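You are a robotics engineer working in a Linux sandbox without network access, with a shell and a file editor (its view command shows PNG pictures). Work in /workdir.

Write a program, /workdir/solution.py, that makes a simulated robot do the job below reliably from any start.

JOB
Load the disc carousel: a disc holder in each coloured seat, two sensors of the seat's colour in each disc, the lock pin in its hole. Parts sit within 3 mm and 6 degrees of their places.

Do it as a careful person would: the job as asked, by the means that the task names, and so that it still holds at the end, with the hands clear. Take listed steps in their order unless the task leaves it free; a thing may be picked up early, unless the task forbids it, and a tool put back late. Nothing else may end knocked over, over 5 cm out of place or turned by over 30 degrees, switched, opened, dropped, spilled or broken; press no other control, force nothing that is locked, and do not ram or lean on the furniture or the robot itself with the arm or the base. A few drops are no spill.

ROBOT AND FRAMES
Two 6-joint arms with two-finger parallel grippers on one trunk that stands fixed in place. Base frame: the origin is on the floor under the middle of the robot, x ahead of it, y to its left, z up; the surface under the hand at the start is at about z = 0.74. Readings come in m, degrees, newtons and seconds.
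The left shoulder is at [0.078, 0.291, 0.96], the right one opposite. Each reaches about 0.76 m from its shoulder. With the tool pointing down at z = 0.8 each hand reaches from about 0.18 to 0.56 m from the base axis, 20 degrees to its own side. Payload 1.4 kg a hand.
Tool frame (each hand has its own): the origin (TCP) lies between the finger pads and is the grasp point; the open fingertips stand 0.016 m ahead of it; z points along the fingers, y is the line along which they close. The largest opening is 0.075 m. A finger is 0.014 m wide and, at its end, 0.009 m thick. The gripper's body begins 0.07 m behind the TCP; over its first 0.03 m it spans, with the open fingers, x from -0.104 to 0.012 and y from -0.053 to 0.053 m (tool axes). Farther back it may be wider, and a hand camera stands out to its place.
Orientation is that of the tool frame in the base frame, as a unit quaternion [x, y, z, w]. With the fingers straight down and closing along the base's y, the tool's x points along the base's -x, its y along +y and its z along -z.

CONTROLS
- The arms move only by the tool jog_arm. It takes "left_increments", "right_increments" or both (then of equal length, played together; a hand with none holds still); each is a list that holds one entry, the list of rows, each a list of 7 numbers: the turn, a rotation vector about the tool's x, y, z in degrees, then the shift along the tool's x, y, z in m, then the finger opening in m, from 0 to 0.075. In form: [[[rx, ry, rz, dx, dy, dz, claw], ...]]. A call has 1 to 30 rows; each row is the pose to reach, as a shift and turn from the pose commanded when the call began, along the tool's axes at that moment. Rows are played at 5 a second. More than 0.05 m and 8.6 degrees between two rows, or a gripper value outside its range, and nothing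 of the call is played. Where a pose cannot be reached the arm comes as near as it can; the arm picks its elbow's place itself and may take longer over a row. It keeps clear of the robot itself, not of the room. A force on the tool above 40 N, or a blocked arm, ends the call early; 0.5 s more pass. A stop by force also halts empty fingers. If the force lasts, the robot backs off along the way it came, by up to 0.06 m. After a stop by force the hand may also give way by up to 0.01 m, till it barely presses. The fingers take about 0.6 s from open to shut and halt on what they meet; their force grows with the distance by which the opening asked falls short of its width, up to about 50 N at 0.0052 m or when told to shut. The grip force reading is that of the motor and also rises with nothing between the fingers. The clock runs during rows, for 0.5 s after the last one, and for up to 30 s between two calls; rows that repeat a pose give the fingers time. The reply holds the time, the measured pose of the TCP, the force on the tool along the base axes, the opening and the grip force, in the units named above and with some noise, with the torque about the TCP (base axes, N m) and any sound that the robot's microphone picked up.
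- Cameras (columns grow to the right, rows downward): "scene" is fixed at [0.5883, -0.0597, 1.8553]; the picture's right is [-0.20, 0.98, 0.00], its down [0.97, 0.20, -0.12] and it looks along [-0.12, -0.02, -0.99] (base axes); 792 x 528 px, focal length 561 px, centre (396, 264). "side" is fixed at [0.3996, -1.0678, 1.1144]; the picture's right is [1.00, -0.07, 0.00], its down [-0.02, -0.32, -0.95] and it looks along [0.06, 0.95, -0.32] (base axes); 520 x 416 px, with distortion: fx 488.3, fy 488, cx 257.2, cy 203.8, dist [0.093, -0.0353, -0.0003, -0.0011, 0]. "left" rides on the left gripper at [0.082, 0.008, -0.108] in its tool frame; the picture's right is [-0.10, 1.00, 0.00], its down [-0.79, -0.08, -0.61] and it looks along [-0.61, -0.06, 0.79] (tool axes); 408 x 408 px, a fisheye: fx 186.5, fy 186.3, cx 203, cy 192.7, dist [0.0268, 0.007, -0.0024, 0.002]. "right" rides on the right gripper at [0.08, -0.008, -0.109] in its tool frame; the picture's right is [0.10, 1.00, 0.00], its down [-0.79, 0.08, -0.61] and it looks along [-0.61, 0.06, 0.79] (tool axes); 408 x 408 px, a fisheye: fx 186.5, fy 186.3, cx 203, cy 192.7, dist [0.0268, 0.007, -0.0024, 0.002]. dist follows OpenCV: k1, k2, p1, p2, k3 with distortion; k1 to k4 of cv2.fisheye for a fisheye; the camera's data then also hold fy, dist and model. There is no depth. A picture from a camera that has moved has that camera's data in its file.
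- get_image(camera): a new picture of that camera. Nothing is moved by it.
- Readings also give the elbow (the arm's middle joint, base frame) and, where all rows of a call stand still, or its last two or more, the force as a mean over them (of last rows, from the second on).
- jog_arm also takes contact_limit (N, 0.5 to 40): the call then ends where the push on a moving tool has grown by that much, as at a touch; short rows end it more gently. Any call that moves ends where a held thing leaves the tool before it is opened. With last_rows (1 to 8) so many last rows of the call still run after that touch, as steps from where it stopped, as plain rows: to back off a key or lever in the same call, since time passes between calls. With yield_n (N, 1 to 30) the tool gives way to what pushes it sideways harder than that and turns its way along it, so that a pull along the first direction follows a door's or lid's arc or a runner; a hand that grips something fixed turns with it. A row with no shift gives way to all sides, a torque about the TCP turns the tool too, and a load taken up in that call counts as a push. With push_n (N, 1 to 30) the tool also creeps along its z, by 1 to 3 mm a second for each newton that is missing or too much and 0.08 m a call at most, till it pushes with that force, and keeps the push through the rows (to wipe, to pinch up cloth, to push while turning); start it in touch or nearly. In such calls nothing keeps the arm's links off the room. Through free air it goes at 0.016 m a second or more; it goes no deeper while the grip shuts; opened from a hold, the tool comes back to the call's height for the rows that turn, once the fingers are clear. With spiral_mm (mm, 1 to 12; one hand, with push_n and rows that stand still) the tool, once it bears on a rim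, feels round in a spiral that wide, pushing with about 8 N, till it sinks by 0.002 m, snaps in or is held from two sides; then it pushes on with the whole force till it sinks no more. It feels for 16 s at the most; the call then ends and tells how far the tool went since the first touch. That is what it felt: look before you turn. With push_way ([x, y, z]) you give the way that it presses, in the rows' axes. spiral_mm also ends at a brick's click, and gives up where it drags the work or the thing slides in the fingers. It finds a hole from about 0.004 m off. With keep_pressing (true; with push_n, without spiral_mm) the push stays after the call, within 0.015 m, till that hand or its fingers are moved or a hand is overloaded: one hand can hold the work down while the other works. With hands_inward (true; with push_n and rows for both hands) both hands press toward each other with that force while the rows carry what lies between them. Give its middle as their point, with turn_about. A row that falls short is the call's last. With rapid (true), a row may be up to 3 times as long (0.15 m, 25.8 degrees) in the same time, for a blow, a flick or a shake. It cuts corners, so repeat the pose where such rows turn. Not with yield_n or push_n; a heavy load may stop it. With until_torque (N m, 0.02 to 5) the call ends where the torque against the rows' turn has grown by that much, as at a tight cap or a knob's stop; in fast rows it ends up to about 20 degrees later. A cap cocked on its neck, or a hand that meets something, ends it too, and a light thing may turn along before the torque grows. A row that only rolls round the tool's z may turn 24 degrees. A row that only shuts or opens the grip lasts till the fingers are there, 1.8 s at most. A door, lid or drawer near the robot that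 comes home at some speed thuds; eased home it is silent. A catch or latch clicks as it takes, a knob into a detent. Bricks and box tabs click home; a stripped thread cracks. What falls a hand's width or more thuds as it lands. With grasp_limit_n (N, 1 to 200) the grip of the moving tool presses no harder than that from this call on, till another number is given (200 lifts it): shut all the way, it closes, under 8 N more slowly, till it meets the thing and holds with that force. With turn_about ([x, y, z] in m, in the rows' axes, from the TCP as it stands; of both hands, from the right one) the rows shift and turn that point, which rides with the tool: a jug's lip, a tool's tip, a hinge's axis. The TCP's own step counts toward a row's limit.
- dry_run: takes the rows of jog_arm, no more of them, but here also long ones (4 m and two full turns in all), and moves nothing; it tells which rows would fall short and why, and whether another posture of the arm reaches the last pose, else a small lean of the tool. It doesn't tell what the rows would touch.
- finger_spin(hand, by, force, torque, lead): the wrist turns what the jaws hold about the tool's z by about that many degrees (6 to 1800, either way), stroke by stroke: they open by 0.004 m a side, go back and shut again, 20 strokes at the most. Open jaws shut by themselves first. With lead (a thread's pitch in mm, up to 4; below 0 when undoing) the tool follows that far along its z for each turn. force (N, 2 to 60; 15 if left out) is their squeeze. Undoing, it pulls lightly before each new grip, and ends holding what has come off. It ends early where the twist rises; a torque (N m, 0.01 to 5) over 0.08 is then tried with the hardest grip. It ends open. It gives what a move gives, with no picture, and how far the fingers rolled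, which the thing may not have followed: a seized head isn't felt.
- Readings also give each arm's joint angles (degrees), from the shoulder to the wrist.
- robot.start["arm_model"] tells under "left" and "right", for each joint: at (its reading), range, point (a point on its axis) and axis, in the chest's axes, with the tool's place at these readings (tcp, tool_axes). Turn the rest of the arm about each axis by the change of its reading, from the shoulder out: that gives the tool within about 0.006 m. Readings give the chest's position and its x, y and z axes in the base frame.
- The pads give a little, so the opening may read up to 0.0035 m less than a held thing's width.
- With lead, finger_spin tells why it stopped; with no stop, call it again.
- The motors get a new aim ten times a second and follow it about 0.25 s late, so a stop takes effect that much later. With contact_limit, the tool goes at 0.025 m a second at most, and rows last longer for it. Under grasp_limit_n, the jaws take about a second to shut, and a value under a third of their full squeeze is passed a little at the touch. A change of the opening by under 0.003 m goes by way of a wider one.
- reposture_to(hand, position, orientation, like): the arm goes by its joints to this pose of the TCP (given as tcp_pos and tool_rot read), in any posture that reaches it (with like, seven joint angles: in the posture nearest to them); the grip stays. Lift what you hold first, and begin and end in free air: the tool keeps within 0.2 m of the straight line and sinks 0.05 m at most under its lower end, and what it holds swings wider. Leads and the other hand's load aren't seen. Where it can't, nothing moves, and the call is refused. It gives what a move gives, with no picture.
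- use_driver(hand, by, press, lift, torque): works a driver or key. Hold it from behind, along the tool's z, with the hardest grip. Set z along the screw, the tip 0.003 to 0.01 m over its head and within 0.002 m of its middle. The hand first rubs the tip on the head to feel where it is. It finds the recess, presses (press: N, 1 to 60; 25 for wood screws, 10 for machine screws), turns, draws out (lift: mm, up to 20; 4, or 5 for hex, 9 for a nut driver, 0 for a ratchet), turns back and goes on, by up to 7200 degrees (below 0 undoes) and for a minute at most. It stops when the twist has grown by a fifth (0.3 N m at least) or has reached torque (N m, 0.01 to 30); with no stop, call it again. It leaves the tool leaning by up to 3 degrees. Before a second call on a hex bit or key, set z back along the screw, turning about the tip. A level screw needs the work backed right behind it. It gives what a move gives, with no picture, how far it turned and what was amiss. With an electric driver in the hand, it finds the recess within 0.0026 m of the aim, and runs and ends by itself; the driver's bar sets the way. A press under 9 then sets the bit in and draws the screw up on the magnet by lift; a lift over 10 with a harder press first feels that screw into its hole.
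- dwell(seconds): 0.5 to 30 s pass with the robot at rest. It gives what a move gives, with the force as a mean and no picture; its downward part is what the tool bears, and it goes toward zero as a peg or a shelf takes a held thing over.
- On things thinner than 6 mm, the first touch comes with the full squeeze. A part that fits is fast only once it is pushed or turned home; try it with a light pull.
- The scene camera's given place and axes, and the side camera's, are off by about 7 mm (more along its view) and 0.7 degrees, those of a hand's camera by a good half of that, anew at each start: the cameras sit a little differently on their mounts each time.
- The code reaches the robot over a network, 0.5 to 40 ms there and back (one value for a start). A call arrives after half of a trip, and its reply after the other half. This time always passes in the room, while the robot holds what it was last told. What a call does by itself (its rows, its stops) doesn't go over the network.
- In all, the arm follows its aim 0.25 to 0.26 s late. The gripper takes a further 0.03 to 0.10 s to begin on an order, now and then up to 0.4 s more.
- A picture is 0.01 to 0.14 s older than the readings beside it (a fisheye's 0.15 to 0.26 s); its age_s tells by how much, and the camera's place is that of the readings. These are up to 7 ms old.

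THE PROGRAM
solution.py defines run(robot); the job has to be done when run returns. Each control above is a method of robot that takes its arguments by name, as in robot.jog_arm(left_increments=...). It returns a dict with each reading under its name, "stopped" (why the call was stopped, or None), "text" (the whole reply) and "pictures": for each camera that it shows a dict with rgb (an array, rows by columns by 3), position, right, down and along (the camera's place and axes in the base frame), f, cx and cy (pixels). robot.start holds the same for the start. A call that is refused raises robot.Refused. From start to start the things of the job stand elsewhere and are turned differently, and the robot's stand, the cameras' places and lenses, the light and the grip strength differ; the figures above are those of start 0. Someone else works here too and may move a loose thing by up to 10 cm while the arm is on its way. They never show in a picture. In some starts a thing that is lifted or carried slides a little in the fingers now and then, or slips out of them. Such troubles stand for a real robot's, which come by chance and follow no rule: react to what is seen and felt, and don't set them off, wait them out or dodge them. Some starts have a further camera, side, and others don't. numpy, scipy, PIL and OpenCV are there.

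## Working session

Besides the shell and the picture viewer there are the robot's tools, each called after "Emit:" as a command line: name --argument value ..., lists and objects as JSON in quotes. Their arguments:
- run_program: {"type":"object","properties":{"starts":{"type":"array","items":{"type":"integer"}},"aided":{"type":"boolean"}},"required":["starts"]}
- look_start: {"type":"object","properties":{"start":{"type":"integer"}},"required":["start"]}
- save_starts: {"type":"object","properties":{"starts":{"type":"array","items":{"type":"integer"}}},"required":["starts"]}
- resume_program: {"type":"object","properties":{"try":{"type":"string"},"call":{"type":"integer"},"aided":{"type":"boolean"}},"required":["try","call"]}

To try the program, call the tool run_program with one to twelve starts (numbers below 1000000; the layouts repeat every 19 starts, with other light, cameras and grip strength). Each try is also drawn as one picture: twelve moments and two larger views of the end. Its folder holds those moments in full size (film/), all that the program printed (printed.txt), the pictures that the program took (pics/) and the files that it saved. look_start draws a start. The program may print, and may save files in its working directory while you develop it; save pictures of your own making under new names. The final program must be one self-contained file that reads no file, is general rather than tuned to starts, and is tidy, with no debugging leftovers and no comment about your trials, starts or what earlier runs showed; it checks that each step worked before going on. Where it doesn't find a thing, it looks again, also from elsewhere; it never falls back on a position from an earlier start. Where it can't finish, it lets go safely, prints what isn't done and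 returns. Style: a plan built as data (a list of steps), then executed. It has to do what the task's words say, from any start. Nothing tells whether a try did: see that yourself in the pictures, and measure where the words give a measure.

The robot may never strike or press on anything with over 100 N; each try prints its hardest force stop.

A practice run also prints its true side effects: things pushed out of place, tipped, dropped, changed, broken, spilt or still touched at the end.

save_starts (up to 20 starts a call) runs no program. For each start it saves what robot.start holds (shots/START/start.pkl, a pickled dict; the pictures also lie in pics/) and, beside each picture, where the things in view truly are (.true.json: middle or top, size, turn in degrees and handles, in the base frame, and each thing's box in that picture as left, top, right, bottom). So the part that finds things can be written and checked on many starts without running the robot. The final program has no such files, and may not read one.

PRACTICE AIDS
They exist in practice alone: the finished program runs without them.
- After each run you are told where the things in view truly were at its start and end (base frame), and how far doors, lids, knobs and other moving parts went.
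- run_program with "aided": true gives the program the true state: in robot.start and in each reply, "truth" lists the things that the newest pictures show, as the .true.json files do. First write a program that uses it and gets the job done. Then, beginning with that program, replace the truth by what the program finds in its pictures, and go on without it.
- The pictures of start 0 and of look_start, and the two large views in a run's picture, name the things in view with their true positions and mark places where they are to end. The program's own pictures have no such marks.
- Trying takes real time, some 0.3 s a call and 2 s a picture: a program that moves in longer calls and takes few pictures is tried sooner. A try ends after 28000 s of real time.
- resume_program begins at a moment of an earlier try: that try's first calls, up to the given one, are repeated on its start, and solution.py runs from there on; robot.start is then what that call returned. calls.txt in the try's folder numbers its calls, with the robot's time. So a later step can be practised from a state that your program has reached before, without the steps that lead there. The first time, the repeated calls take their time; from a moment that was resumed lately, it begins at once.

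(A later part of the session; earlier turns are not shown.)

```bash
cd /workdir; cat src/p3_arm.py
```

```text
# ---------------------------------------------------------------- arms

# With its elbow nearly straight an arm doesn't follow its commands.
LEAST_BEND = 22 * DEG


class Chain:
    """One arm's six joints in the base frame, as its motors read them."""

    JOINTS = [0, 1, 3, 4, 5, 6]
    UPRIGHT = np.array([0, 0, 90, 90, 90, 0]) * DEG

    def __init__(self, start, side):
        model = start["arm_model"][side]
        chest = pose(np.array(start["chest axes"]).T, start["chest position"])
        self.limits = np.radians(model["range"])[self.JOINTS]
        self.first = self.zero = np.radians(model["at"])[self.JOINTS]
        self.points = moved(chest, np.array(model["point"])[self.JOINTS])
        self.axes = unit(np.array(model["axis"])[self.JOINTS]) @ chest[:3, :3].T
        self.tool = chest @ pose(Rotation.from_matrix(np.array(model["tool_axes"]).T).as_matrix(), model["tcp"])
        self.tool, self.points, self.axes = self.links(self.UPRIGHT)
        self.zero = self.UPRIGHT
        self.signs = np.sign(self.axes[range(6), [2, 1, 1, 1, 0, 2]])

    def links(self, joints):
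        """The tool's frame, and each joint's point and axis."""
        frame, points, axes = pose(position=0 * joints[..., :3]), [], []
        for k, (point, axis) in enumerate(zip(self.points, self.axes)):
            points.append(frame[..., :3, :3] @ point + frame[..., :3, 3])
            axes.append(frame[..., :3, :3] @ axis)
            rotation = turn(axis, joints[..., k] - self.zero[k])
            frame = frame @ pose(rotation, point - rotation @ point)
        return frame @ self.tool, np.stack(points, -2), np.stack(axes, -2)

    def forward(self, joints):
        return self.links(joints)[0]

    def solve(self, tool):
        """The joints for tool frames."""
        def planar(vector):
            return vector[..., 0] - 1j * vector[..., 2]

        points = self.points
        rotation = tool[..., :3, :3] @ self.tool[:3, :3].T
        wrist_at_zero = np.r_[points[5, :2], points[4, 2]]
        wrist = tool[..., :3, 3] - rotation @ (self.tool[:3, 3] - wrist_at_zero) - points[0]
        swing = np.arctan2(wrist[..., 1], wrist[..., 0])
        rest = turn(Z, -swing) @ rotation
        pitch = np.arctan2(rest[..., 0, 2], rest[..., 2, 2])
        lean = -np.arcsin(np.clip(rest[..., 1, 2], -1, 1))
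        roll = np.arctan2(rest[..., 1, 0], rest[..., 1, 1])
        span = (np.hypot(wrist[..., 0], wrist[..., 1]) - 1j * wrist[..., 2] - planar(points[1] - points[0])
                - planar(wrist_at_zero - points[3]) * np.exp(1j * pitch))
        upper, fore = planar(points[2] - points[1]), planar(points[3] - points[2])
        bend = np.arccos(np.clip((abs(span) ** 2 - abs(upper) ** 2 - abs(fore) ** 2) / (2 * abs(upper * fore)), -1, 1))
        elbow = bend - np.angle(fore / upper)
        shoulder = np.angle(span / (upper + fore * np.exp(1j * elbow)))
        return self.UPRIGHT + self.signs * np.stack([swing, shoulder, elbow, pitch - shoulder - elbow, lean, roll], -1)

    def weight(self, joints):
        """The torque of the arm's own weight on each joint, roughly."""
        tool, points, axes = self.links(joints)
        centres = [(points[..., k, :] + points[..., k + 1, :]) / 2 for k in (1, 2, 3)]
        centres += [points[..., 5, :], tool[..., :3, :3] @ (-0.044, 0, -0.09) + tool[..., :3, 3]]
        torques = np.zeros(joints.shape)
        for link, (centre, mass) in enumerate(zip(centres, (1.2, 1.0, 0.45, 0.4, 0.6)), 1):
            levers = np.cross(centre[..., None, :] - points, -9.81 * mass * Z)
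            torques += (axes * levers).sum(-1) * (np.arange(6) <= link)
        return torques


class Calibration:
    """Where an arm's camera truly is for given readings, learnt from views of the seats."""

    # Six numbers each: base, joint offsets, sag per N m, play by weight, play by motion, camera.
    MEAN = np.array([[0, 0, 0, 0, 0, 0], [0, 0, 0, 0, 0, 0], [0, 0.05, 0.07, 0.4, 0.65, 0],
                     [0, 0, 0, 0.15, 0.05, 0], [0.14, 0.07, 0.03, 0.03, 0.08, 0.04], [0, 0, 0, 0, 0, 0]]) * DEG
    SPREAD = np.array([[25 * MM, 25 * MM, 8 * MM, 0.3 * DEG, 0.3 * DEG, 2.5 * DEG],
                       np.array([0, 2, 2, 2, 2, 2]) * DEG, np.array([0, 0.05, 0.08, 0.25, 0.4, 0]) * DEG,
                       np.array([0, 0, 0, 0.15, 0.1, 0]) * DEG, np.full(6, 0.05 * DEG),
                       [5 * MM, 5 * MM, 5 * MM, 0.8 * DEG, 0.8 * DEG, 0.8 * DEG]])
    SCATTER = np.array([0.35 * MM] * 3 + [0.07 * DEG] * 3)

    def __init__(self, chain, mount, carousel):
        self.chain, self.mount, self.carousel = chain, mount, carousel
        self.state, self.covariance, self.views = np.zeros(36), np.eye(36), []

    def terms(self, state):
        return np.moveaxis(self.MEAN + self.SPREAD * state.reshape(state.shape[:-1] + (6, 6)), -2, 0)

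    @property
    def play(self):
        return np.maximum(self.terms(self.state)[4], 0.01 * DEG)

    def ends(self, terms):
        """The base frame in the carousel's, and the camera's frame in the tool's."""
        shoulder = pose(position=self.chain.points[0])
        return inverse(self.carousel) @ shoulder @ nudge(terms[0]) @ inverse(shoulder), self.mount @ nudge(terms[5])

    def droop(self, joints, terms):
        weight = self.chain.weight(joints)
        return terms[1] + terms[2] * weight + terms[3] * np.tanh(weight / 0.1)

    def camera(self, joints, slack, state=None):
        terms = self.terms(self.state if state is None else state)
        base, eye = self.ends(terms)
        return base @ self.chain.forward(joints + self.droop(joints, terms) - terms[4] * slack) @ eye

    def joints(self, cameras):
        """The readings for camera frames, and how far they stay from a limit or a straight elbow."""
        terms = self.terms(self.state)
        base, eye = self.ends(terms)
        true = self.chain.solve(inverse(base) @ cameras @ inverse(eye))
        joints = true - self.droop(true - terms[1], terms)
        room = np.minimum(joints - self.chain.limits[:, 0], self.chain.limits[:, 1] - joints).min(-1)
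        return joints, np.minimum(room, (np.minimum(true[..., 2], joints[..., 2]) - LEAST_BEND) / 2)

    def misses(self, joints, slack, cameras):
        """How far the model is from camera frames, and the slopes of that."""
        states = self.state + np.vstack([np.zeros(36), 1e-4 * np.eye(36)])
        misses = steps_of(inverse(cameras) @ self.camera(joints, slack, states[:, None]))
        return misses[0], np.moveaxis(misses[1:] - misses[0], 0, -1) / 1e-4

    def spread(self, joints, slack):
        """The square root of the camera frame's covariance."""
        slopes = self.misses(joints[None], slack[None], self.camera(joints, slack)[None])[1][0]
        return np.linalg.cholesky(slopes @ self.covariance @ slopes.T + np.diag((1.5 * self.SCATTER) ** 2))

    def learn(self, joints, slack, camera, information):
        noise = np.linalg.inv(information + np.eye(6)) + np.diag(self.SCATTER ** 2)
        self.views.append((joints, slack, camera, np.linalg.inv(np.linalg.cholesky(noise))))
        joints, slack, cameras, whiten = map(np.array, zip(*self.views))
        for _ in range(3):
            misses, slopes = self.misses(joints, slack, cameras)
            misses, slopes = (whiten @ misses[..., None])[..., 0], whiten @ slopes
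            trust = np.ones(len(misses))
            if len(misses) > 6:
                trust = (1 + (misses ** 2).sum(1) / 25) ** -0.5
            misses, slopes = (misses * trust[:, None]).ravel(), (slopes * trust[:, None, None]).reshape(-1, 36)
            self.covariance = np.linalg.inv(slopes.T @ slopes + np.eye(36))
            self.state = self.state - self.covariance @ (slopes.T @ misses + self.state)


# The height at which a hand crosses the table, and its greatest distance from the shoulder then.
CRUISE, SWING = 0.18, 0.5


class Arm:
    """One arm with its gripper and camera. Its tool frames are true ones, in the carousel's frame."""

    # A moving joint trails its command by FRICTION, give or take JUMP. On turning back,
    # that changes by STICK for each degree.
    FRICTION = np.array([0.25, 0.8, 0.22, 0.36, 0.5, 0.44]) * DEG
    JUMP = np.array([0.03, 0.17, 0.15, 0.17, 0.22, 0.12]) * DEG
    STICK = np.array([1.2, 8.0, 3.0, 4.0, 5.0, 5.0])
    # A joint at rest starts to move at about this lead, and a small step errs by STEP_ERROR.
    BREAKAWAY = np.array([0.39, 1.1, 0.52, 0.52, 0.6, 0.5]) * DEG
    STEP_ERROR = np.array([0.06, 0.14, 0.16, 0.12, 0.09, 0.09]) * DEG
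    SUBSETS = np.indices((2,) * 6).reshape(6, -1).T

    def __init__(self, robot, side):
        self.robot, self.side = robot, side
        self.outward = 1 if side == "left" else -1
        self.chain = Chain(robot.start, side)
        self.joints = self.command = self.chain.first
        self.slack, self.breakaway = np.zeros(6), np.array([self.BREAKAWAY] * 2)
        self.opening, self.width = WIDEST, robot.start[side + "_width"]
        self.mount = inverse(self.chain.forward(self.joints)) @ camera_pose(robot.start["pictures"][side])
        self.model = Calibration(self.chain, self.mount, standing(0, 0, TABLE_HEIGHT))
        self.trim, self.parked, self.held = np.eye(4), False, None

    @property
    def tool(self):
        return self.trim @ self.model.camera(self.joints, self.slack) @ inverse(self.mount)

    @property
    def shoulder(self):
        return moved(inverse(self.model.carousel), self.chain.points[:1])[0]

    def reach(self, tools):
        """The joints for tool frames, and their margins."""
        return self.model.joints(inverse(self.trim) @ tools @ self.mount)

    def solids(self):
        """The whole arm, generously, as convex solids."""
        tool, points, _ = self.chain.links(self.joints)
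        cube = box_points((-65,) * 3, (65,) * 3, (2, 2, 2))
        links = [np.vstack([points[a] + cube, points[b] + cube]) for a, b in ((0, 2), (2, 3), (3, 5))]
        hand = moved(tool, box_points((-130, -80, -150), (130, 80, 40), (2, 2, 2)))
        return [moved(inverse(self.model.carousel), solid) for solid in links + [hand]]

    def note(self, joints):
        self.slack = np.clip(self.slack + (joints - self.joints) / self.model.play, -1, 1)
        self.joints = joints

    def read(self, reply):
        """Take the joints from a reply: its angles, refined by its finer reading of the tool."""
        joints = np.radians(reply[self.side + "_joint angles"])[Chain.JOINTS]
        told = pose(Rotation.from_quat(reply[self.side + "_tool_rot"]).as_matrix(), reply[self.side + "_tcp_pos"])
        misses = steps_of(inverse(told) @ self.chain.forward(joints + np.vstack([np.zeros(6), 1e-6 * np.eye(6)])))
        misses = misses / np.array([0.06 * MM] * 3 + [0.05 * DEG] * 3)
        slopes = (misses[1:] - misses[0]) / 1e-6
        self.note(joints - np.linalg.solve(slopes @ slopes.T + np.eye(6) / (0.04 * DEG) ** 2, slopes @ misses[0]))
        self.width = reply[self.side + "_width"]

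    def send(self, commands):
        """Play joint commands, a row each, with more rows between those that lie far apart."""
        rows, commands = [], np.clip(commands, *(self.chain.limits + (DEG / 2, -DEG / 2)).T)
        commands[:, 2] = np.maximum(commands[:, 2], LEAST_BEND - 2 * DEG)
        for start, end in zip([self.command, *commands], commands):
            for count in range(1, 200):
                frames = self.chain.forward(np.linspace(start, end, count + 1))
                steps = steps_of(inverse(frames[:-1]) @ frames[1:])
                if max(np.linalg.norm(steps[:, :3], axis=1).max() / 0.04,
                       np.linalg.norm(steps[:, 3:], axis=1).max() / (8.2 * DEG),
                       np.abs(end - start)[:3].max() / count / (6 * DEG)) < 1:
                    break
            rows.extend(np.linspace(start, end, count + 1)[1:])
        for first in range(0, len(rows), 30):
            batch = np.array(rows[first:first + 30])
            steps = steps_of(inverse(self.chain.forward(self.command)) @ self.chain.forward(batch))
            table = np.c_[steps[:, 3:] / DEG, steps[:, :3], np.full(len(batch), self.opening)]
            reply = self.robot.jog_arm(**{self.side + "_increments": [table.tolist()]})
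            self.command = batch[-1]
            self.read(reply)
            short = "".join(str(reply[name]) for name in reply if name.startswith(self.side + " hand out of reach"))
            if reply["stopped"] or str(len(batch)) in re.findall(r"\d+", short.split("(")[0]):
                self.command = self.joints
                self.rest()
                raise Trouble(f"the {self.side} arm was stopped: {reply['stopped'] or short}")
        return reply

    def rest(self):
        """Make the arm's aim the place where it is; rows only ever tell it changes of its aim."""
        tool = self.chain.forward(self.joints)
        try:
            reply = self.robot.reposture_to(hand=self.side, position=tool[:3, 3].tolist(),
                                            orientation=Rotation.from_matrix(tool[:3, :3]).as_quat().tolist(),
                                            like=np.insert(self.joints / DEG, 2, 0).tolist())
        except self.robot.Refused:
            return
        self.command = self.joints
        self.read(reply)
        if reply["stopped"]:
            self.command = self.joints

    def follow(self, path):
        """Move along joint waypoints, leading each joint by its play and its friction."""
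        play, most = self.model.play, self.FRICTION + 2 * self.JUMP
        joints, slack, lag, commands = self.joints, self.slack, np.clip(self.command - self.joints, -most, most), []
        for goal in path:
            travel = goal - (joints - play * slack)
            moving = np.abs(travel) > self.JUMP / 2
            slack = np.where(moving, np.sign(travel), slack)
            step = np.where(moving, goal + play * slack - joints, 0)
            limit = np.maximum(self.FRICTION, np.sign(step) * lag - np.abs(step) / 2)
            lag = np.where(moving, np.clip(lag + self.STICK * step, -limit, limit), lag)
            joints = joints + step
            commands.append(joints + lag)
        return self.send(commands + commands[-1:])

    def line(self, goal, step=10 * MM):
        """Move the tool straight to a frame, by about one step a row."""
        start = self.tool
        change = steps_of(inverse(start) @ goal)
        count = max(1, round(np.linalg.norm(change[:3]) / step))
        path, margins = self.reach(start @ nudge(np.arange(1, count + 1)[:, None] / count * change))
        if margins.min() < -DEG:
            raise Trouble(f"the {self.side} arm can't reach")
        return self.follow(path)

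    def within_reach(self, tool, pull=0.0, margin=2 * DEG):
        """The frame itself or, tilted or drawn towards the shoulder, the nearest that can be reached."""
        outward = unit((tool[:3, 3] - self.shoulder) * (1, 1, 0))
        tilts, pulls = [grid.ravel() for grid in np.meshgrid(np.arange(-24, 31) * DEG, np.linspace(0, pull, 21))]
        frames = pose(turn(np.cross(outward, Z), tilts) @ tool[:3, :3], tool[:3, 3] - pulls[:, None] * outward)
        lack = np.maximum(margin - self.reach(frames)[1], 0)
        return frames[np.argmin(np.abs(tilts) + 5 * pulls + 20 * lack)]

    def travel(self, goal):
        """Rise, swing over everything and come down to a frame."""
        def upright(frame):
            rise = max(CRUISE - frame[2, 3], 0)
            heights = np.linspace(0, rise, 1 + int(np.ceil(rise / (25 * MM))))[1:]
            return [frame] + [self.within_reach(lifted(frame, height), height / 3, 4 * DEG) for height in heights]

        up, down = self.reach(np.array(upright(self.tool)))[0], self.reach(np.array(upright(goal)))[0]
        count = int(np.abs(down[-1] - up[-1]).max() / (20 * DEG)) + 2
        over = []
        for joints in np.linspace(up[-1], down[-1], count + 1)[1:-1]:
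            frame = self.model.camera(joints, np.zeros(6)) @ inverse(self.mount)
            frame = lifted(frame, max(CRUISE - frame[2, 3], 0))
            offset = (frame[:3, 3] - self.shoulder) * (1, 1, 0)
            frame[:3, 3] -= unit(offset) * max(np.linalg.norm(offset) - SWING, 0)
            over.append(self.reach(self.within_reach(frame, 0.05, 4 * DEG))[0])
        self.parked = False
        self.follow([*up[1:], up[-1], *over, down[-1], *down[::-1]])
        self.rest()

    def station(self, position, turned=0.0, tilt=0.0):
        """A frame to look or wait from, near a position, turned from the shoulder's bearing."""
        offset = (position - self.shoulder)[:2]
        bearing, distance = np.arctan2(offset[1], offset[0]), np.linalg.norm(offset)
        place = self.shoulder[:2] + offset * np.clip(distance, 0.28, 0.58) / distance
        return self.within_reach(pose(pointing(bearing + turned, tilt), (*place, position[2])), 0.15, 4 * DEG)

    def park(self):
        if not self.parked:
            aside = self.model.carousel[:3, :3].T @ (0.12, 0.26 * self.outward, 0)
            self.travel(self.station(self.shoulder * (1, 1, 0) + aside + 0.23 * Z))
            self.parked = True

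    def miss(self, goal, point=PAD):
        """How far a point of the tool is from where it is at a frame."""
        return (moved(self.tool, point[None]) - moved(goal, point[None]))[0]

    def inch(self, steps, rows=1):
        """Turn joints by small steps: a short lead breaks their friction, then all are left at ease."""
        start, way = self.joints, np.sign(steps)
        end = start + steps + self.model.play * (way - self.slack) * np.abs(way)
        lead = way * self.breakaway[(way > 0).astype(int), range(6)]
        self.send([*(np.linspace(start, end, rows + 1)[1:] + lead), end + lead, end])
        return (end - self.joints) * way

    def slopes(self, goal, point):
        """How far a point of the tool and its axes are from a goal, and how each joint changes that."""
        probes = self.joints - self.model.play * self.slack + np.vstack([np.zeros(6), 1e-5 * np.eye(6)])
        tools = self.trim @ self.model.camera(probes, 0) @ inverse(self.mount)
        misses = np.c_[moved(tools, point[None])[:, 0] - moved(goal, point[None]),
                       steps_of(tools @ inverse(goal))[:, 3:]]
        return misses[0], (misses[1:] - misses[0]) / 1e-5

    def dip(self, drop, point=PAD):
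        """Lower a point of the tool by the shoulder alone: its arc is exact, as the other joints stick."""
        self.inch(np.eye(6)[1] * -drop / self.slopes(self.tool, point)[1][1, 2], rows=2)

    def settle(self, goal, leeway, point=PAD, over=0.0, rounds=8):
        """Bring a point of the tool to its goal, within a leeway aside, in height and in angle.

        With over, it stays that high over the goal, at the place from which a dip leads there.
        Every joint that moves adds its own error, so as few are moved as will do.
        """
        leeway = np.repeat(leeway, (2, 1, 3))
        for _ in range(rounds):
            miss, slopes = self.slopes(goal, point)
            if over:
                arc = slopes[1] / slopes[1, 2] - np.eye(6)[2]
                miss, slopes = miss - miss[2] * arc - over * np.eye(6)[2], slopes - slopes[:, 2:3] * arc
            miss, slopes = miss / leeway, slopes / leeway
            if max(np.linalg.norm(miss[:2]), abs(miss[2]), np.linalg.norm(miss[3:])) < 1:
                return True
            steps = -miss @ np.linalg.pinv(self.SUBSETS[1:, :, None] * slopes)
            steps /= np.maximum(np.abs(steps).max(1, keepdims=True) / (1.5 * DEG), 1)
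            errors = (self.STEP_ERROR ** 2 * self.SUBSETS[1:] + (steps / 6) ** 2) @ (slopes ** 2).sum(1)
            step = (steps * self.SUBSETS[1:])[(((miss + steps @ slopes) ** 2).sum(1) + errors).argmin()]
            shortfalls = self.inch(step)
            learnt = self.breakaway + np.array([step < 0, step > 0]) * shortfalls / 4
            self.breakaway = np.clip(learnt, 0.4 * self.BREAKAWAY, 2 * self.BREAKAWAY)
        return False

    def press(self, drop, shake=0.0):
        """Press straight down; shaking to and fro lets a part slip off a ledge."""
        sways = turn(Z, np.arange(9) * 160 * DEG) @ (shake * X) if shake else np.zeros((0, 3))
        offsets = np.vstack([-drop / 2 * Z, np.repeat(sways, 2, 0) - drop * Z, -drop * Z])
        self.follow(self.reach(pose(position=offsets) @ self.tool)[0])

    def grip(self, opening):
        self.opening = float(np.clip(opening, 0, WIDEST))
        return self.send([self.command])

    def look(self, fitted):
        """Take a picture, and fit the camera's frame to the seats that show in it."""
        self.send([self.joints] * 2)
        picture = self.robot.get_image(camera=self.side)["pictures"][self.side]
        view = View(picture, self.model.camera(self.joints, self.slack))
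        spread = self.model.spread(self.joints, self.slack)
        tool = view.frame @ inverse(self.mount)
        view.hidden = view.border | cv2.dilate(view.cover(hand_solids(tool, self.width)), np.ones((3, 3)))
        hidden = view.hidden | view.cover([part.solid for part in fitted])
        if self.held:
            hidden |= view.cover([moved(tool, self.held.solid)])
        guess, reaches = view.frame, (4, 3, 2, 1.5)
        if len(self.model.views) < 4:
            view.frame = guess = inverse(find_seats(view, (0, 0), (0.2, 0.2), [0.0])) @ guess
            reaches = (10, 8, 6) + reaches
        sight = (view, hidden, lambda steps: inverse(guess @ nudge(steps)), seat_edges)
        fit = fit_edges([sight], spread, reaches)
        view.located = fit.matched > 25 and fit.share > 0.55
        if view.located:
            view.frame = guess @ nudge(fit.steps)
            self.model.learn(self.joints, self.slack, view.frame, fit.information)
        else:
            view.frame = self.model.camera(self.joints, self.slack)
        self.trim = view.frame @ inverse(self.model.camera(self.joints, self.slack))
        view.width, view.fit = self.width, fit
        return view

    def find_fingers(self, views):
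        """Fit the camera's place on the hand to the fingers' outline."""
        sights = [(view, view.border, lambda steps: inverse(self.model.mount @ nudge(steps)),
                   lambda eye, view=view: finger_edges(view.width)) for view in views]
        fit = fit_edges(sights, np.array([5 * MM] * 3 + [0.3 * DEG] * 3), (14, 10, 7, 5, 3, 2, 1.5))
        if fit.share < 0.5:
            raise Trouble(f"the {self.side} camera doesn't show the fingers")
        self.mount = self.model.mount @ nudge(fit.steps)
        return fit
```

```bash
cd /workdir; cat src/p4_plan.py
```

```text
# ---------------------------------------------------------------- choosing grasps and ways

HEADINGS = np.arange(24) * 15 * DEG
TILTS = np.array([-40, -32, -24, -16, -8, 0, 8, 16, 22, 28, 33, 37, 41, 45, 50]) * DEG
HOVER, SPARE, DETOUR = 35 * MM, 7 * MM, 2.0
SEATED_TOP = PLATE_TOP + DISC_HEIGHT

# The tool's frame in the part's, the part's width there, and how little the grasp is liked.
Grasp = namedtuple("Grasp", "frame width cost")
# How far the fingers may be rolled and turned on a sensor, which they square up as they shut.
Skew = namedtuple("Skew", "turn widening cost")
SKEWS = [Skew(pose(turn(Z, yaw * DEG) @ turn(Y, roll * DEG)), (abs(roll) / 8 + abs(yaw) / 4) * MM,
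              3 * bool(roll or yaw) + (abs(roll) + abs(yaw)) / 12)
         for yaw in (0, -16, 16) for roll in (0, -12, 12, -24, 24)]
# One carry: who takes which part, how, and to which frame; the last one ends in the part's place.
Leg = namedtuple("Leg", "arm part grasp skew goal last cost")


def holds_of(kind, upright, heading, tilt):
    """Where the pads may take a resting part from a heading: point, width there, and cost."""
    across, (thin, wide) = abs(np.sin(heading)), 2 * kind.head.half
    centre = kind.grip_height * Z
    if not upright:
        low = MM * (5 + 7 * np.cos(tilt) + 6 * abs(np.sin(tilt))) * Z
        if across < 0.001:
            return [(low + 13 * MM * X + up * MM * Z, wide, up) for up in (0, 3)]
        return [(low + along * MM * Y, kind.height, 2 + abs(along) / 4) for along in (-9, 0, 9)
                if across > 0.999 and kind is SENSOR_KIND]
    if kind is PIN_KIND:
        return [(centre, wide, 0.0)]
    if kind is DISC_KIND:
        short = wide / 2 - DISC.flat if across > 0.999 else 0
        return [(centre - short / 2 * X + up * MM * Z, wide - short, up / 2) for up in (0, 4) if short or across < 0.72]
    if across > 0.999:
        return [(centre + MM * (along * Y + up * Z), thin, (abs(along) + up) / 6) for along in (-7, 0, 7) for up in (0, 7)]
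    return [(centre + 6 * MM * Z, wide, 1.0)] if across < 0.001 else []


GRASPS = {(kind, upright): [Grasp(inverse(resting(kind, upright)) @ pose(axes, point - axes @ PAD),
                                  width, cost + (tilt / (28 * DEG)) ** 2)
                            for heading in HEADINGS for tilt, axes in zip(TILTS, pointing(heading, TILTS))
                            for point, width, cost in holds_of(kind, upright, heading, tilt)]
          for kind in (DISC_KIND, SENSOR_KIND, PIN_KIND) for upright in (True, False)}


def skewed(grasp, skew):
    """A grasp as it is before the fingers shut."""
    pad = pose(position=moved(grasp.frame, PAD[None])[0])
    allowed = grasp.width < 15 * MM or not skew.cost
    return Grasp(pad @ skew.turn @ inverse(pad) @ grasp.frame, grasp.width + skew.widening,
                 grasp.cost + skew.cost if allowed else np.inf)


def twins(kind, frame):
    """The frames in which a part looks the same as in the given one."""
    yaws = {DISC_KIND: HEADINGS[:1], SENSOR_KIND: HEADINGS[::12], PIN_KIND: HEADINGS}[kind]
    return frame @ pose(turn(Z, yaws))


def nearest_twin(kind, frame, other):
    frames = twins(kind, frame)
    return frames[(frames[:, :3, :3] * other[:3, :3]).sum((1, 2)).argmax()]


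def shortfall(value, enough, scale):
    return (np.maximum(enough - value, 0) / scale) ** 2


def poor_sight(part, eyes):
    """The cost of seeing a part at a flat angle, or only past the carousel's edge."""
    rays = unit(eyes - part.head)
    passing = part.head + rays / np.maximum(rays[:, 2:], 0.05) * max(SEATED_TOP - part.head[2], 0)
    return shortfall(rays[:, 2], 0.6, 0.3) + 1.5 * (PLATE.gap(passing) < 0) * (part.head[2] < PLATE_TOP)


class Planner:
    """Chooses arm, grasp and way for a part, clear of everything else."""

    def __init__(self, arms, backdrop):
        self.arms, self.backdrop = arms, backdrop

    def clearance(self, arm, tools, opening, parts):
        """How far the hand stays from anything at each of some tool frames."""
        opening, obstacles = min(opening, WIDEST), STATION + [part.obstacle for part in parts]
        hand = hand_points(opening, arm.mount)
        points = moved(tools, hand)
        x, y, z = np.moveaxis(points, -1, 0)
        card = 0.87 * (np.interp(y, *self.backdrop, left=9, right=9) - x + np.minimum(z, 0.3) / 1.8)
        return np.min([np.minimum(z + 6 * MM, card).min(1),
                       least_gaps(points, obstacles), finger_gaps(tools, opening, obstacles),
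                       least_gaps(moved(arm.chain.forward(arm.reach(tools)[0]), hand), [TRUNK])], 0)

    def costs(self, arm, frames, grasps, parts, exactness=1.0):
        """For each frame of a part and each grasp: the cost of the arm being there.

        A nearly straight arm is unsteady, which matters the more, the more exact it has to be.
        """
        tools = frames[:, None] @ np.array([grasp.frame for grasp in grasps])
        joints, margins = arm.reach(tools)
        margins = np.minimum(margins, arm.reach(lifted(tools, exactness * 12 * MM))[1])
        widths = np.array([grasp.width for grasp in grasps])
        costs = (shortfall(margins, 10 * DEG, 7 * DEG) + shortfall(joints[..., 2], 42 * DEG, 8 * DEG)
                 + exactness * shortfall(joints[..., 2], 58 * DEG, 30 * DEG))
        costs[margins < 2 * DEG] = np.inf
        for width in set(widths):
            chosen = np.isfinite(costs) & (widths == width)
            if chosen.any():
                gaps = self.clearance(arm, tools[chosen], width + SPARE, parts)
                narrowness = shortfall(gaps, 12 * MM, 7 * MM) + shortfall(gaps, 4 * MM, 2 * MM)
                costs[chosen] += np.where(gaps > -2 * MM, narrowness, np.inf)
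        return costs

    def takes(self, part, others):
        """For each arm and grasp: the least cost of picking a part up, and the skew for that."""
        costs = []
        for skew in SKEWS if part.kind is SENSOR_KIND and part.upright else SKEWS[:1]:
            grasps = [skewed(grasp, skew) for grasp in GRASPS[part.kind, part.upright]]
            tools = part.frame @ np.array([grasp.frame for grasp in grasps])
            costs.append(np.array([self.costs(arm, part.frame[None], grasps, others)[0]
                                   + poor_sight(part, (tools @ arm.mount)[:, :3, 3]) for arm in self.arms])
                         + [grasp.cost for grasp in grasps])
            for arm, tool in part.failures:
                apart = np.linalg.norm(steps_of(inverse(tool) @ tools)[:, 3:], axis=1)
                costs[-1][self.arms.index(arm)] += 5 * np.exp(-apart / (20 * DEG))
            if costs[0].min() < SKEWS[1].cost:
                break
        return np.min(costs, 0), np.argmin(costs, 0)

    def spots(self, arms, kind, upright, others):
        """Frames at free places on the table, by place and yaw, in which a part may be set down."""
        grid = box_points((-120, -300, 0), (240, 300, 0), (25, 41, 1))
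        gaps = np.min([section.gap(moved(inverse(frame), grid))
                       for section, frame, _ in STATION + [other.obstacle for other in others]]
                      + [np.interp(grid[:, 1], *self.backdrop) - grid[:, 0]], 0)
        gaps -= (kind.bulk if upright else FALLEN).half.max()
        stretch = np.array([np.linalg.norm((grid - arm.shoulder)[:, :2], axis=1) for arm in arms])
        merit = np.minimum(gaps, 45 * MM) * 3 - np.maximum(np.abs(stretch - 0.36).max(0), 0.06)
        merit[gaps < 10 * MM] = -np.inf
        spots = []
        while len(spots) < 6 and np.isfinite(merit.max()):
            spots.append(grid[merit.argmax()])
            merit[np.linalg.norm(grid - spots[-1], axis=1) < 40 * MM] = -np.inf
        return pose(turn(Z, HEADINGS), np.array(spots)[:, None]) @ resting(kind, upright)

    def parking(self, leg, parts):
        """The best frame in which to set a part down again as it was taken."""
        frames = np.concatenate(self.spots([leg.arm], leg.part.kind, leg.part.upright, parts))
        return frames[self.costs(leg.arm, frames, [leg.grasp], parts).argmin()]

    def legs(self, part, goal, parts, detour=DETOUR, later=()):
        """Ways to carry a part on: to its goal, or else to a spot from which that is easier.

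        A lying part has to be stood on the table first, and before that to lie flat on it.
        The later parts will be on the carousel by the time a part is fetched from its spot.
        """
        others = [other for other in parts if other is not part]
        kind, grasps = part.kind, GRASPS[part.kind, part.upright]
        goals = twins(kind, goal)
        if not part.upright:
            goals = np.concatenate([frames for arm in self.arms for frames in self.spots([arm], kind, True, others)[:3]])
        takes, skews = self.takes(part, others)
        puts = np.array([self.costs(arm, goals, grasps, others, 3.0 if part.upright else 1.0) for arm in self.arms])
        direct = takes[:, None] + puts + (0 if part.upright or part.on_table else np.inf)
        a, g, k = np.unravel_index(direct.argmin(), direct.shape)
        legs = [Leg(self.arms[a], part, grasps[k], SKEWS[skews[a, k]], goals[g], part.upright, direct.min())]
        onward = puts.min(1) + [grasp.cost for grasp in grasps]
        bounds = takes.min(1)[:, None] + onward.min(1) + detour
        for a, b in sorted(np.ndindex(bounds.shape), key=lambda pair: bounds[pair]):
            if bounds[a, b] >= min(leg.cost for leg in legs):
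                break
            firsts, seconds = np.argsort(takes[a])[:16], np.argsort(onward[b])[:16]
            for frames in self.spots([self.arms[a], self.arms[b]], kind, part.upright, others):
                down = self.costs(self.arms[a], frames, [grasps[k] for k in firsts], others)
                up = self.costs(self.arms[b], frames, [grasps[k] for k in seconds], others + list(later))
                total = takes[a, firsts] + down + (up + onward[b, seconds]).min(1)[:, None] + detour
                y, k = np.unravel_index(total.argmin(), total.shape)
                legs.append(Leg(self.arms[a], part, grasps[firsts[k]], SKEWS[skews[a, firsts[k]]],
                                frames[y], False, total.min()))
        return [leg for leg in legs if np.isfinite(leg.cost)]
```

```bash
cd /workdir; cat src/p5_job.py
```

```text
# ---------------------------------------------------------------- the job

@dataclass(eq=False)
class Step:
    """Fits one part: at a frame on the carousel, or on the part of an earlier step, so deep."""
    name: str
    colour: str
    holder: str
    frame: np.ndarray
    depth: float


DISC_STEPS = [Step(f"disc holder in the {seat} seat", "black", None, frame, SEAT_DEPTH) for seat, frame in SEATS.items()]
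SENSOR_STEPS = [Step(f"{seat} sensor in the {slot} slot", seat, f"disc holder in the {seat} seat", frame, SLOT_DEPTH)
                for seat in ("green", "blue", "purple", "red", "yellow") for slot, frame in SLOTS.items()]
PIN_STEP = Step("lock pin in its hole", "orange", None, LOCK, LOCK_DEPTH)
STEPS = [*DISC_STEPS, *SENSOR_STEPS, PIN_STEP]

# The plan: a method of Job and its arguments. A stage ends with an inspection of the carousel.
PLAN = [("survey",), ("make_room",), ("stage", DISC_STEPS), ("stage", DISC_STEPS + SENSOR_STEPS), ("stage", STEPS)]

# Places to look from: x, y towards the arm's own side, z; turn to that side, tilt; opening.
SURVEY = [((-0.10, 0.08, 0.21), 0, 0, 75), ((-0.09, -0.04, 0.17), 65, 5, 75), ((0.0, 0.0, 0.17), 0, 30, 45),
          ((0.0, 0.10, 0.17), -70, 5, 15), ((0.10, 0.22, 0.17), -85, 15, 75), ((-0.08, 0.36, 0.21), 0, 0, 75)]
TABLE_AREA = np.array([(-0.26, -0.62), (0.32, 0.62)])
TOUR = box_points((-120, -480, 0), (140, 480, 0), (2, 5, 1))

# Leeways of a pose: aside, in height, in angle.
ROUGH, CLOSE, FINE = (1.5 * MM, 2.5 * MM, 1.2 * DEG), (MM, 1.5 * MM, 1.2 * DEG), (0.5 * MM, 1.5 * MM, 1.2 * DEG)
POISE, SHAKE = 3.5 * MM, 3 * MM
# At the most: tries at a hole, carries for a step, rounds of a stage, tours of the table.
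TRIES, LEGS, ROUNDS, TOURS = 8, 12, 2, 2


def nominal(step):
    """The part of a step, at its place on the carousel."""
    holder = [nominal(other).frame for other in STEPS if other.name == step.holder]
    return Part(step.colour, holder[0] @ step.frame if holder else step.frame)


def resting_spread(view, part, aside, up, yaw):
    """The spread of a resting part, less what only its seeming size could tell."""
    sizes = np.array([aside, aside, up])
    blind = unit((part.head - view.frame[:3, 3]) / sizes)
    spread = np.diag([*sizes, 0, 0, 0 if part.kind is PIN_KIND and part.upright else yaw])
    spread[:3, :3] -= np.outer(sizes * blind, blind)
    return np.kron(np.eye(2), part.frame[:3, :3].T) @ spread


def held_spread(held, eye):
    """The spread of a part between the fingers. Only a disc is large enough to show its distance."""
    spread = np.zeros((6, 6))
    if held.kind is DISC_KIND:
        spread = np.diag([2 * MM, MM, 2 * MM, 0.3 * DEG, 2 * DEG, 2 * DEG])
    else:
        spread[:3, 0] = 2 * MM * unit(np.cross(Y, held.head - eye))
    return np.kron(np.eye(2), held.frame[:3, :3].T) @ spread


def rise(view, disc):
    """How much higher than thought a disc on the carousel is, by its size in a close view."""
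    _, fit = fit_part(view, view.hidden, disc.colour, disc.frame, [2 * MM] * 3 + [0, 0, DEG], (4, 3, 2, 1.5), True)
    return fit.steps[2]


def squared(frame, grasp, kind):
    """A part's frame in the tool's once the fingers have shut on it: centred and square between them."""
    pad = pose(position=PAD)
    offset = steps_of(inverse(pad) @ frame @ grasp.frame @ pad)
    return pad @ nudge(offset * (1, 0, 1, 0, 1, kind is DISC_KIND)) @ inverse(grasp.frame @ pad)


class Search:
    """Where a held part has to seem to be when it truly is at its hole, after the tries that missed."""

    def __init__(self, doubt):
        draws = np.random.default_rng(0).standard_t(4, (3000, 4))
        self.places = 0.45 * MM * draws[:, :3] + draws[:, 3:] * doubt
        self.odds = np.ones(len(draws))

    def chances(self, aims):
        """The chance that a try at each aim goes in, for each of the places."""
        apart = np.linalg.norm((self.places - aims[..., None, :])[..., :2], axis=-1)
        return 0.9 / (1 + (apart / (1.1 * MM)) ** 6)

    def aim(self):
        best = self.places[(self.chances(self.places[:600]) @ self.odds).argmax()]
        return np.average(self.places, 0, self.chances(best) * self.odds)

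    def missed(self, aim):
        """A try came to rest on the rim at this place."""
        level = np.exp(-((aim[2] + 0.3 * MM - self.places[:, 2]) / MM) ** 2)
        self.odds = self.odds * (1 - self.chances(aim)) * (0.03 + level)


class Job:
    def __init__(self, robot):
        self.robot, self.loose, self.fitted = robot, [], {}
        self.tours, self.carries = TOURS, Counter()
        self.arms = [Arm(robot, side) for side in ("left", "right")]
        self.planner = self.scene_frame = None

    @property
    def parts(self):
        return self.loose + list(self.fitted.values())

    def others(self, part):
        return [other for other in self.parts if other is not part]

    def missing(self):
        return [colour for colour, sort in SORTS.items() if sum(part.colour == colour for part in self.parts) < sort.count]

    def place_of(self, step):
        return self.fitted[step.holder].frame @ step.frame if step.holder else step.frame

    def park(self, but=None):
        for arm in self.arms:
            if arm is not but:
                arm.park()

    def attempt(self, action, *arguments):
        """Do something that may go wrong; tells whether it worked."""
        try:
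            action(*arguments)
        except (Trouble, self.robot.Refused) as trouble:
            print(trouble)
            return False
        return True

    # ---- looking

    def scene_picture(self):
        self.park()
        return self.robot.get_image(camera="scene")["pictures"]["scene"]

    def scene_view(self):
        view = View(self.scene_picture(), self.scene_frame)
        view.hidden |= view.cover([solid for arm in self.arms for solid in arm.solids()])
        return view

    def look(self, arm):
        return arm.look(self.fitted.values())

    def looks_at(self, place):
        """Views of a place from above, from three sides."""
        arm = min(self.arms, key=lambda arm: np.linalg.norm((arm.shoulder - place)[:2]))
        aside = np.cross(unit((place - arm.shoulder) * (1, 1, 0)), Z)
        self.park(but=arm)
        for side in (0, 1, -1):
            tool = arm.station(place * (1, 1, 0) + 0.07 * side * aside + 0.165 * Z, 45 * DEG * side)
            if self.planner.clearance(arm, tool[None], WIDEST, self.parts)[0] > 5 * MM:
                arm.travel(tool)
                yield self.look(arm)

    def survey(self):
        """Find the carousel, calibrate both arms on it, and find the parts."""
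        view, carousel = next(filter(None, (locate_carousel(self.scene_picture()) for _ in range(3))), (None, None))
        if view is None:
            raise Trouble("the carousel isn't in sight")
        for arm in self.arms:
            arm.model.carousel = carousel
        self.scene_frame = view.frame
        scene = self.scene_view()
        self.planner = Planner(self.arms, find_backdrop(scene))
        self.take_stock(scene, (0, 0), 1.0)
        for arm in self.arms:
            views = []
            for (x, y, z), turned, tilt, opening in SURVEY:
                arm.opening = opening * MM
                arm.travel(arm.station(np.array([x, y * arm.outward, z]), turned * arm.outward * DEG, tilt * DEG))
                views.append(self.look(arm))
            arm.find_fingers(views)
            arm.park()
            for view in views:
                self.take_stock(view, view.frame[:2, 3], 0.25)

    def carousel_cover(self, view):
        return view.cover([PLATE.prism(PLATE_BOTTOM, RING_TOP), *(part.solid for part in self.fitted.values())])

    def take_stock(self, view, centre, half):
        """Bring the standing parts up to date with what a view shows of a square of the table."""
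        low, high = np.clip([np.subtract(centre, half), np.add(centre, half)], *TABLE_AREA)
        fallen = [part for part in self.loose if not (part.upright and part.on_table)]
        hidden = view.hidden | self.carousel_cover(view) | view.cover([part.solid for part in fallen])
        table = table_colour(view, hidden)
        self.loose = [part for part in self.loose
                      if np.abs(part.frame[:2, 3] - centre).max() > half or not vanished(view, hidden, table, part)]
        for new in sorted(find_parts(view, hidden, table, low, high), key=lambda part: -part.match):
            if new.match < 0.55:
                break
            old = min(filter(new.may_be, self.loose), key=new.distance, default=None)
            if old is None:
                self.loose.append(new)
            elif old not in fallen and old.view is not view and new.merit > 0.8 * old.merit:
                old.frame = nearest_twin(new.kind, new.frame, old.frame)
                old.colour, old.error, old.match, old.view = new.colour, new.error, new.match, view

    def hunt(self, place, colours):
        """Look for parts of some colours round a place, however they lie and on whatever."""
        views = list(self.looks_at(place))
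        low, high = np.clip([place[:2] - 0.18, place[:2] + 0.18], *TABLE_AREA)
        tables = [table_colour(view, view.hidden | self.carousel_cover(view)) for view in views]
        for colour in colours if len(views) > 1 else ():
            known = [part.solid for part in self.parts if colour == "black" or part.kind is not DISC_KIND]
            known += [solid for seat in SEATS if similar(colour, seat) for solid in ring_solids(seat)]
            sights = [(view, view.hidden | view.cover(known), table) for view, table in zip(views, tables)]
            obstacles = STATION + [part.obstacle for part in self.parts]
            found = [examine_stray(sights, colour, head, obstacles) for head in find_blobs(sights, colour, low, high)]
            if any(part.match > 0.55 for part in found):
                self.loose.append(max(found, key=lambda part: part.match))

    def seek(self):
        """Look for missing parts with the scene camera, and then all over the table."""
        if self.missing():
            self.take_stock(self.scene_view(), (0, 0), 1.0)
        if self.missing() and self.tours:
            for place in sorted(TOUR, key=np.linalg.norm):
                self.attempt(self.hunt, place, self.missing())
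                if not self.missing():
                    return
            self.tours -= 1

    def refit(self, view, part, spread, hidden, seated=False, reaches=(5, 3, 2, 1.5)):
        """Fit a part's frame anew to a view."""
        frame, fit = fit_part(view, hidden, part.colour, part.frame, spread, reaches, seated)
        if fit.matched >= 8:
            part.frame = frame
        return fit

    def confirm(self, view, part, aside, yaw, extra=(), least=0):
        """Fit a resting part to a view, past whatever stands before it; tells whether the view agrees."""
        eye = view.frame[:3, 3]
        nearer = [other for other in self.others(part)
                  if np.linalg.norm(other.head - eye) < np.linalg.norm(part.head - eye) and other.head[2] > part.head[2] - 15 * MM]
        hidden = view.hidden | view.cover([other.solid for other in [*nearer, *extra]])
        on_plate = part.head[2] > PLATE_TOP
        if not on_plate:
            hidden |= self.carousel_cover(view)
        up = aside / 1000 if on_plate else (0.7 if view.located else 1.5) * MM
        fit = self.refit(view, part, resting_spread(view, part, aside, up, yaw), hidden, on_plate)
        return fit.matched >= max(0.45 * fit.seen - 6, least)

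    def sits(self, view, part, place):
        """Whether a view shows a part in its place on the carousel."""
        seen = self.confirm(view, part, 2 * MM, 3 * DEG, least=8)
        offset = steps_of(inverse(place) @ nearest_twin(part.kind, part.frame, place))
        return seen and np.linalg.norm(offset[:3]) < 2.8 * MM and (part.kind is PIN_KIND or abs(offset[5]) < 6 * DEG)

    def shows(self, view, step):
        """Whether a view shows the part of a step in its place."""
        part = self.fitted[step.name]
        frame, sits = part.frame, self.sits(view, part, self.place_of(step))
        part.frame = frame
        return sits

    def inspect(self):
        """Strike off the fitted parts that no view shows in their places any more."""
        doubted = [step for step in STEPS if step.name in self.fitted]
        for step in doubted:
            for view in self.looks_at(nominal(step).head) if step in doubted else ():
                doubted = [other for other in doubted if not self.shows(view, other)]
                if step not in doubted:
                    break
        for step in STEPS:
            if step in doubted or step.holder not in (None, *self.fitted):
                self.fitted.pop(step.name, None)
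        if doubted:
            raise Trouble("no longer in place: " + "; ".join(step.name for step in doubted))

    def sight(self, arm, holder=None):
        """Look, and fit the held part and the disc that it goes into; tells whether the part was found."""
        view = self.look(arm)
        if arm.width < 4 * MM:
            raise Trouble("the part has slipped out of the fingers")
        part, slid = [Part(arm.held.colour, arm.tool @ arm.held.frame) for _ in range(2)]
        hidden = view.hidden if part.kind is DISC_KIND else view.border
        spread = held_spread(arm.held, arm.mount[:3, 3])
        fit = self.refit(view, part, spread, hidden)
        if fit.share < 0.7:
            wider = self.refit(view, slid, 2 * spread, hidden, reaches=(14, 10, 7, 5, 3, 2, 1.5))
            if wider.share > max(fit.share + 0.15, 0.55):
                part, fit = slid, wider
        arm.held.frame = inverse(arm.tool) @ part.frame
        if holder and not self.confirm(view, holder, 0.4 * MM, DEG, [part]):
            raise Trouble("the disc holder isn't in its seat")
        return fit.share > (0.35 if part.kind is DISC_KIND else 0.15)

    # ---- handling

    def opening(self, arm, tool, width, others):
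        """The opening that leaves as much room outside the fingers as inside."""
        spares = np.array([5, 7, 10, 13, 16]) * MM
        gaps = [self.planner.clearance(arm, tool[None], width + spare, others)[0] for spare in spares]
        return min(width + spares[np.minimum(spares / 2, gaps).argmax()], WIDEST)

    def take(self, leg):
        """Shut the fingers on a part. On a lying one they reach down to whatever it lies on."""
        def tool(height=0.0):
            return lifted(part.frame @ grasp.frame, height)

        def confirm(view):
            if not (part in self.loose and self.confirm(view, part, 2.5 * MM, 4 * DEG)):
                self.loose = [other for other in self.loose if other is not part]
                raise Trouble("the part isn't where it was")

        def cost():
            return self.planner.costs(arm, part.frame[None], [grasp], self.others(part)).item()

        arm, part, grasp = leg.arm, leg.part, skewed(leg.grasp, leg.skew)
        colour, planned = part.colour, cost()
        arm.opening = self.opening(arm, tool(), grasp.width, self.others(part))
        arm.travel(arm.within_reach(tool(HOVER + 15 * MM), 20 * MM))
        view = self.look(arm)
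        self.take_stock(view, part.frame[:2, 3], 0.14)
        confirm(view)
        if part.colour != colour or cost() > 1.3 * planned + 2:
            raise Trouble("the part stands otherwise than planned")
        above, sink = part.kind.height - part.kind.grip_height + 12 * MM, 0 if part.upright else 3.5 * MM
        arm.line(arm.within_reach(tool(above)))
        confirm(self.look(arm))
        arm.settle(arm.within_reach(tool(above)), ROUGH)
        arm.line(tool(-sink), 5 * MM)
        arm.settle(tool(-sink), CLOSE)
        confirm(self.look(arm))
        if arm.miss(tool())[2] > 5 * MM:
            raise Trouble("the hand doesn't get down to the part")
        held = inverse(arm.tool) @ part.frame
        arm.grip(0)
        self.loose.remove(part)
        if not -5 * MM < arm.width - leg.grasp.width < 2.5 * MM:
            arm.grip(grasp.width + SPARE)
            raise Trouble("the fingers missed the part")
        arm.held = Part(part.colour, squared(held, leg.grasp, part.kind))

    def lift(self, arm):
        """Raise a held part, keeping it away from the carousel's overhanging plate."""
        corners = moved(arm.tool, arm.held.solid)
        lack = 10 * MM - PLATE.gap(corners).min()
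        if lack > 0 and corners[:, 2].min() < PLATE_BOTTOM / 2:
            arm.line(pose(position=5 * MM * Z + lack * unit(corners.mean(0) * (1, 1, 0))) @ arm.tool, 4 * MM)
            arm.line(arm.within_reach(lifted(arm.tool, 20 * MM)), 7 * MM)
        arm.line(arm.within_reach(lifted(arm.tool, HOVER)))

    def push(self, arm, height):
        """Press a held part down for as long as it sinks, and shake it where it stops short of its height zero."""
        shake = 0.0
        for _ in range(8):
            before = height()
            arm.press(np.clip(before + 4 * MM, 2 * MM, 9 * MM), shake)
            stuck = before - height() < 1.5 * MM
            if height() < MM or stuck and shake:
                return
            shake = SHAKE if stuck else 0.0

    def insert(self, arm, goal, depth, holder):
        """Bring a held part home in a place of some depth; the goal is in the holder's frame, if any."""
        def tool(height, aim=np.zeros(3)):
            return pose(position=aim + height * Z) @ (holder.frame @ goal if holder else goal) @ inverse(held.frame)

        def offset():
            return arm.miss(tool(0), held.frame[:3, 3])

        def sight():
            if not self.sight(arm, holder):
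                raise Trouble("the part has turned in the fingers")

        held = arm.held
        arm.travel(arm.within_reach(tool(depth + 22 * MM), 10 * MM))
        sight()
        arm.line(tool(depth + 6 * MM), 5 * MM)
        sight()
        ray = arm.tool[:3, :3] @ unit(held.head - arm.mount[:3, 3])
        search = Search(ray * (0.5 if held.kind is DISC_KIND else 1.5) * MM)
        for _ in range(TRIES):
            foot, aim = held.frame[:3, 3], search.aim()
            arm.settle(tool(depth, aim), FINE if depth > SEAT_DEPTH else CLOSE, foot, POISE)
            arm.dip((offset() - aim)[2] - depth + 3.5 * MM, foot)
            touched = offset() - depth * Z
            self.push(arm, lambda: offset()[2])
            self.sight(arm, holder)
            height = offset()[2]
            if height < min(depth - 3.5 * MM, 4.5 * MM) + max(aim[2], 0):
                return
            if height > depth - 5 * MM:
                search.missed(np.r_[touched[:2], height - depth])
            arm.line(lifted(arm.tool, max(depth + aim[2] - height, 0) + POISE), 4 * MM)
        raise Trouble("the part doesn't go in")

    def release(self, arm, width, place):
        """Let go of a part that rests in a place, and draw back."""
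        part = Part(arm.held.colour, levelled(arm.tool @ arm.held.frame, place))
        arm.grip(self.opening(arm, arm.tool, width, self.parts))
        arm.held = None
        arm.line(arm.within_reach(lifted(arm.tool, HOVER)), 7 * MM)
        return part

    def set_down(self, leg, place):
        """Set a held part on the table. One that lies there is left to be looked for anew."""
        def tool(height):
            return lifted(place, height) @ inverse(arm.held.frame)

        arm = leg.arm
        arm.travel(arm.within_reach(tool(25 * MM), 10 * MM))
        self.sight(arm)
        arm.line(tool(8 * MM), 5 * MM)
        self.sight(arm)
        arm.settle(tool(5 * MM), ROUGH, arm.held.frame[:3, 3])
        arm.line(tool(-3.5 * MM), 4 * MM)
        self.sight(arm)
        part = self.release(arm, leg.grasp.width, place)
        if part.upright and self.confirm(self.look(arm), part, 2 * MM, 3 * DEG):
            self.loose.append(part)

    def carry(self, leg, step):
        """Carry a part one leg on."""
        arm = leg.arm
        self.park(but=arm)
        self.take(leg)
        self.lift(arm)
        if not leg.last:
            return self.set_down(leg, leg.goal)
        holder = self.fitted.get(step.holder)
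        self.insert(arm, inverse(holder.frame) @ leg.goal if holder else leg.goal, step.depth, holder)
        part = self.release(arm, leg.grasp.width, leg.goal)
        view = self.look(arm)
        if not self.sits(view, part, self.place_of(step)) or part.kind is DISC_KIND and rise(view, part) > 1.7 * MM:
            raise Trouble("the part doesn't sit in its place")
        self.fitted[step.name] = part

    def transfer(self, leg, step=None):
        """Carry a part. If that goes wrong, empty the hand safely and find out where the part is."""
        arm, count, grasped = leg.arm, len(self.parts), leg.part.frame @ leg.grasp.frame
        if not self.attempt(self.carry, leg, step):
            leg.part.failures += ((arm, grasped),)
        for _ in range(3):
            if arm.held and arm.width > 4 * MM:
                self.attempt(self.set_down, leg, self.planner.parking(leg, self.parts))
        arm.held = None
        if len(self.parts) < count:
            self.attempt(self.hunt, arm.tool[:3, 3], [leg.part.colour])
        self.attempt(self.seek)

    # ---- the plan's actions

    def make_room(self):
        """Move parts away that the loaded carousel would shut in."""
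        self.attempt(self.seek)
        loaded = [nominal(step) for step in DISC_STEPS + SENSOR_STEPS]
        for part in [part for part in self.loose if part.kind is not DISC_KIND]:
            now, then = [self.planner.takes(part, self.others(part) + more)[0].min() for more in ([], loaded)]
            if then > now + 3 and part in self.loose:
                goal = next(nominal(step).frame for step in STEPS if step.colour == part.colour)
                legs = [leg for leg in self.planner.legs(part, goal, self.parts, -99, loaded) if not leg.last]
                if legs:
                    self.transfer(min(legs, key=lambda leg: leg.cost))

    def fit(self, step):
        """Fit one part, in as many legs as it takes; a part that fell on something goes first."""
        while step.name not in self.fitted and step.holder in (None, *self.fitted) and self.carries[step.name] < LEGS:
            self.carries[step.name] += 1
            legs = [leg for part in self.loose if part.colour == step.colour
                    for leg in self.planner.legs(part, self.place_of(step), self.parts, DETOUR * self.carries[step.name])]
            if not legs:
                return
            self.transfer(min(legs, key=lambda leg: (leg.part.on_table, leg.cost)), step)

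    def stage(self, steps):
        """Go through some steps until an inspection finds them all done."""
        for _ in range(ROUNDS):
            for step in steps:
                self.fit(step)
            if self.attempt(self.inspect) and all(step.name in self.fitted for step in steps):
                return
            self.attempt(self.seek)


def run(robot):
    job = Job(robot)
    for action, *arguments in PLAN:
        if not job.attempt(getattr(job, action), *arguments):
            break
    for arm in job.arms:
        job.attempt(arm.park)
    undone = [step.name for step in STEPS if step.name not in job.fitted]
    print("Not done: " + "; ".join(undone) if undone else "The carousel is loaded and locked.")
```

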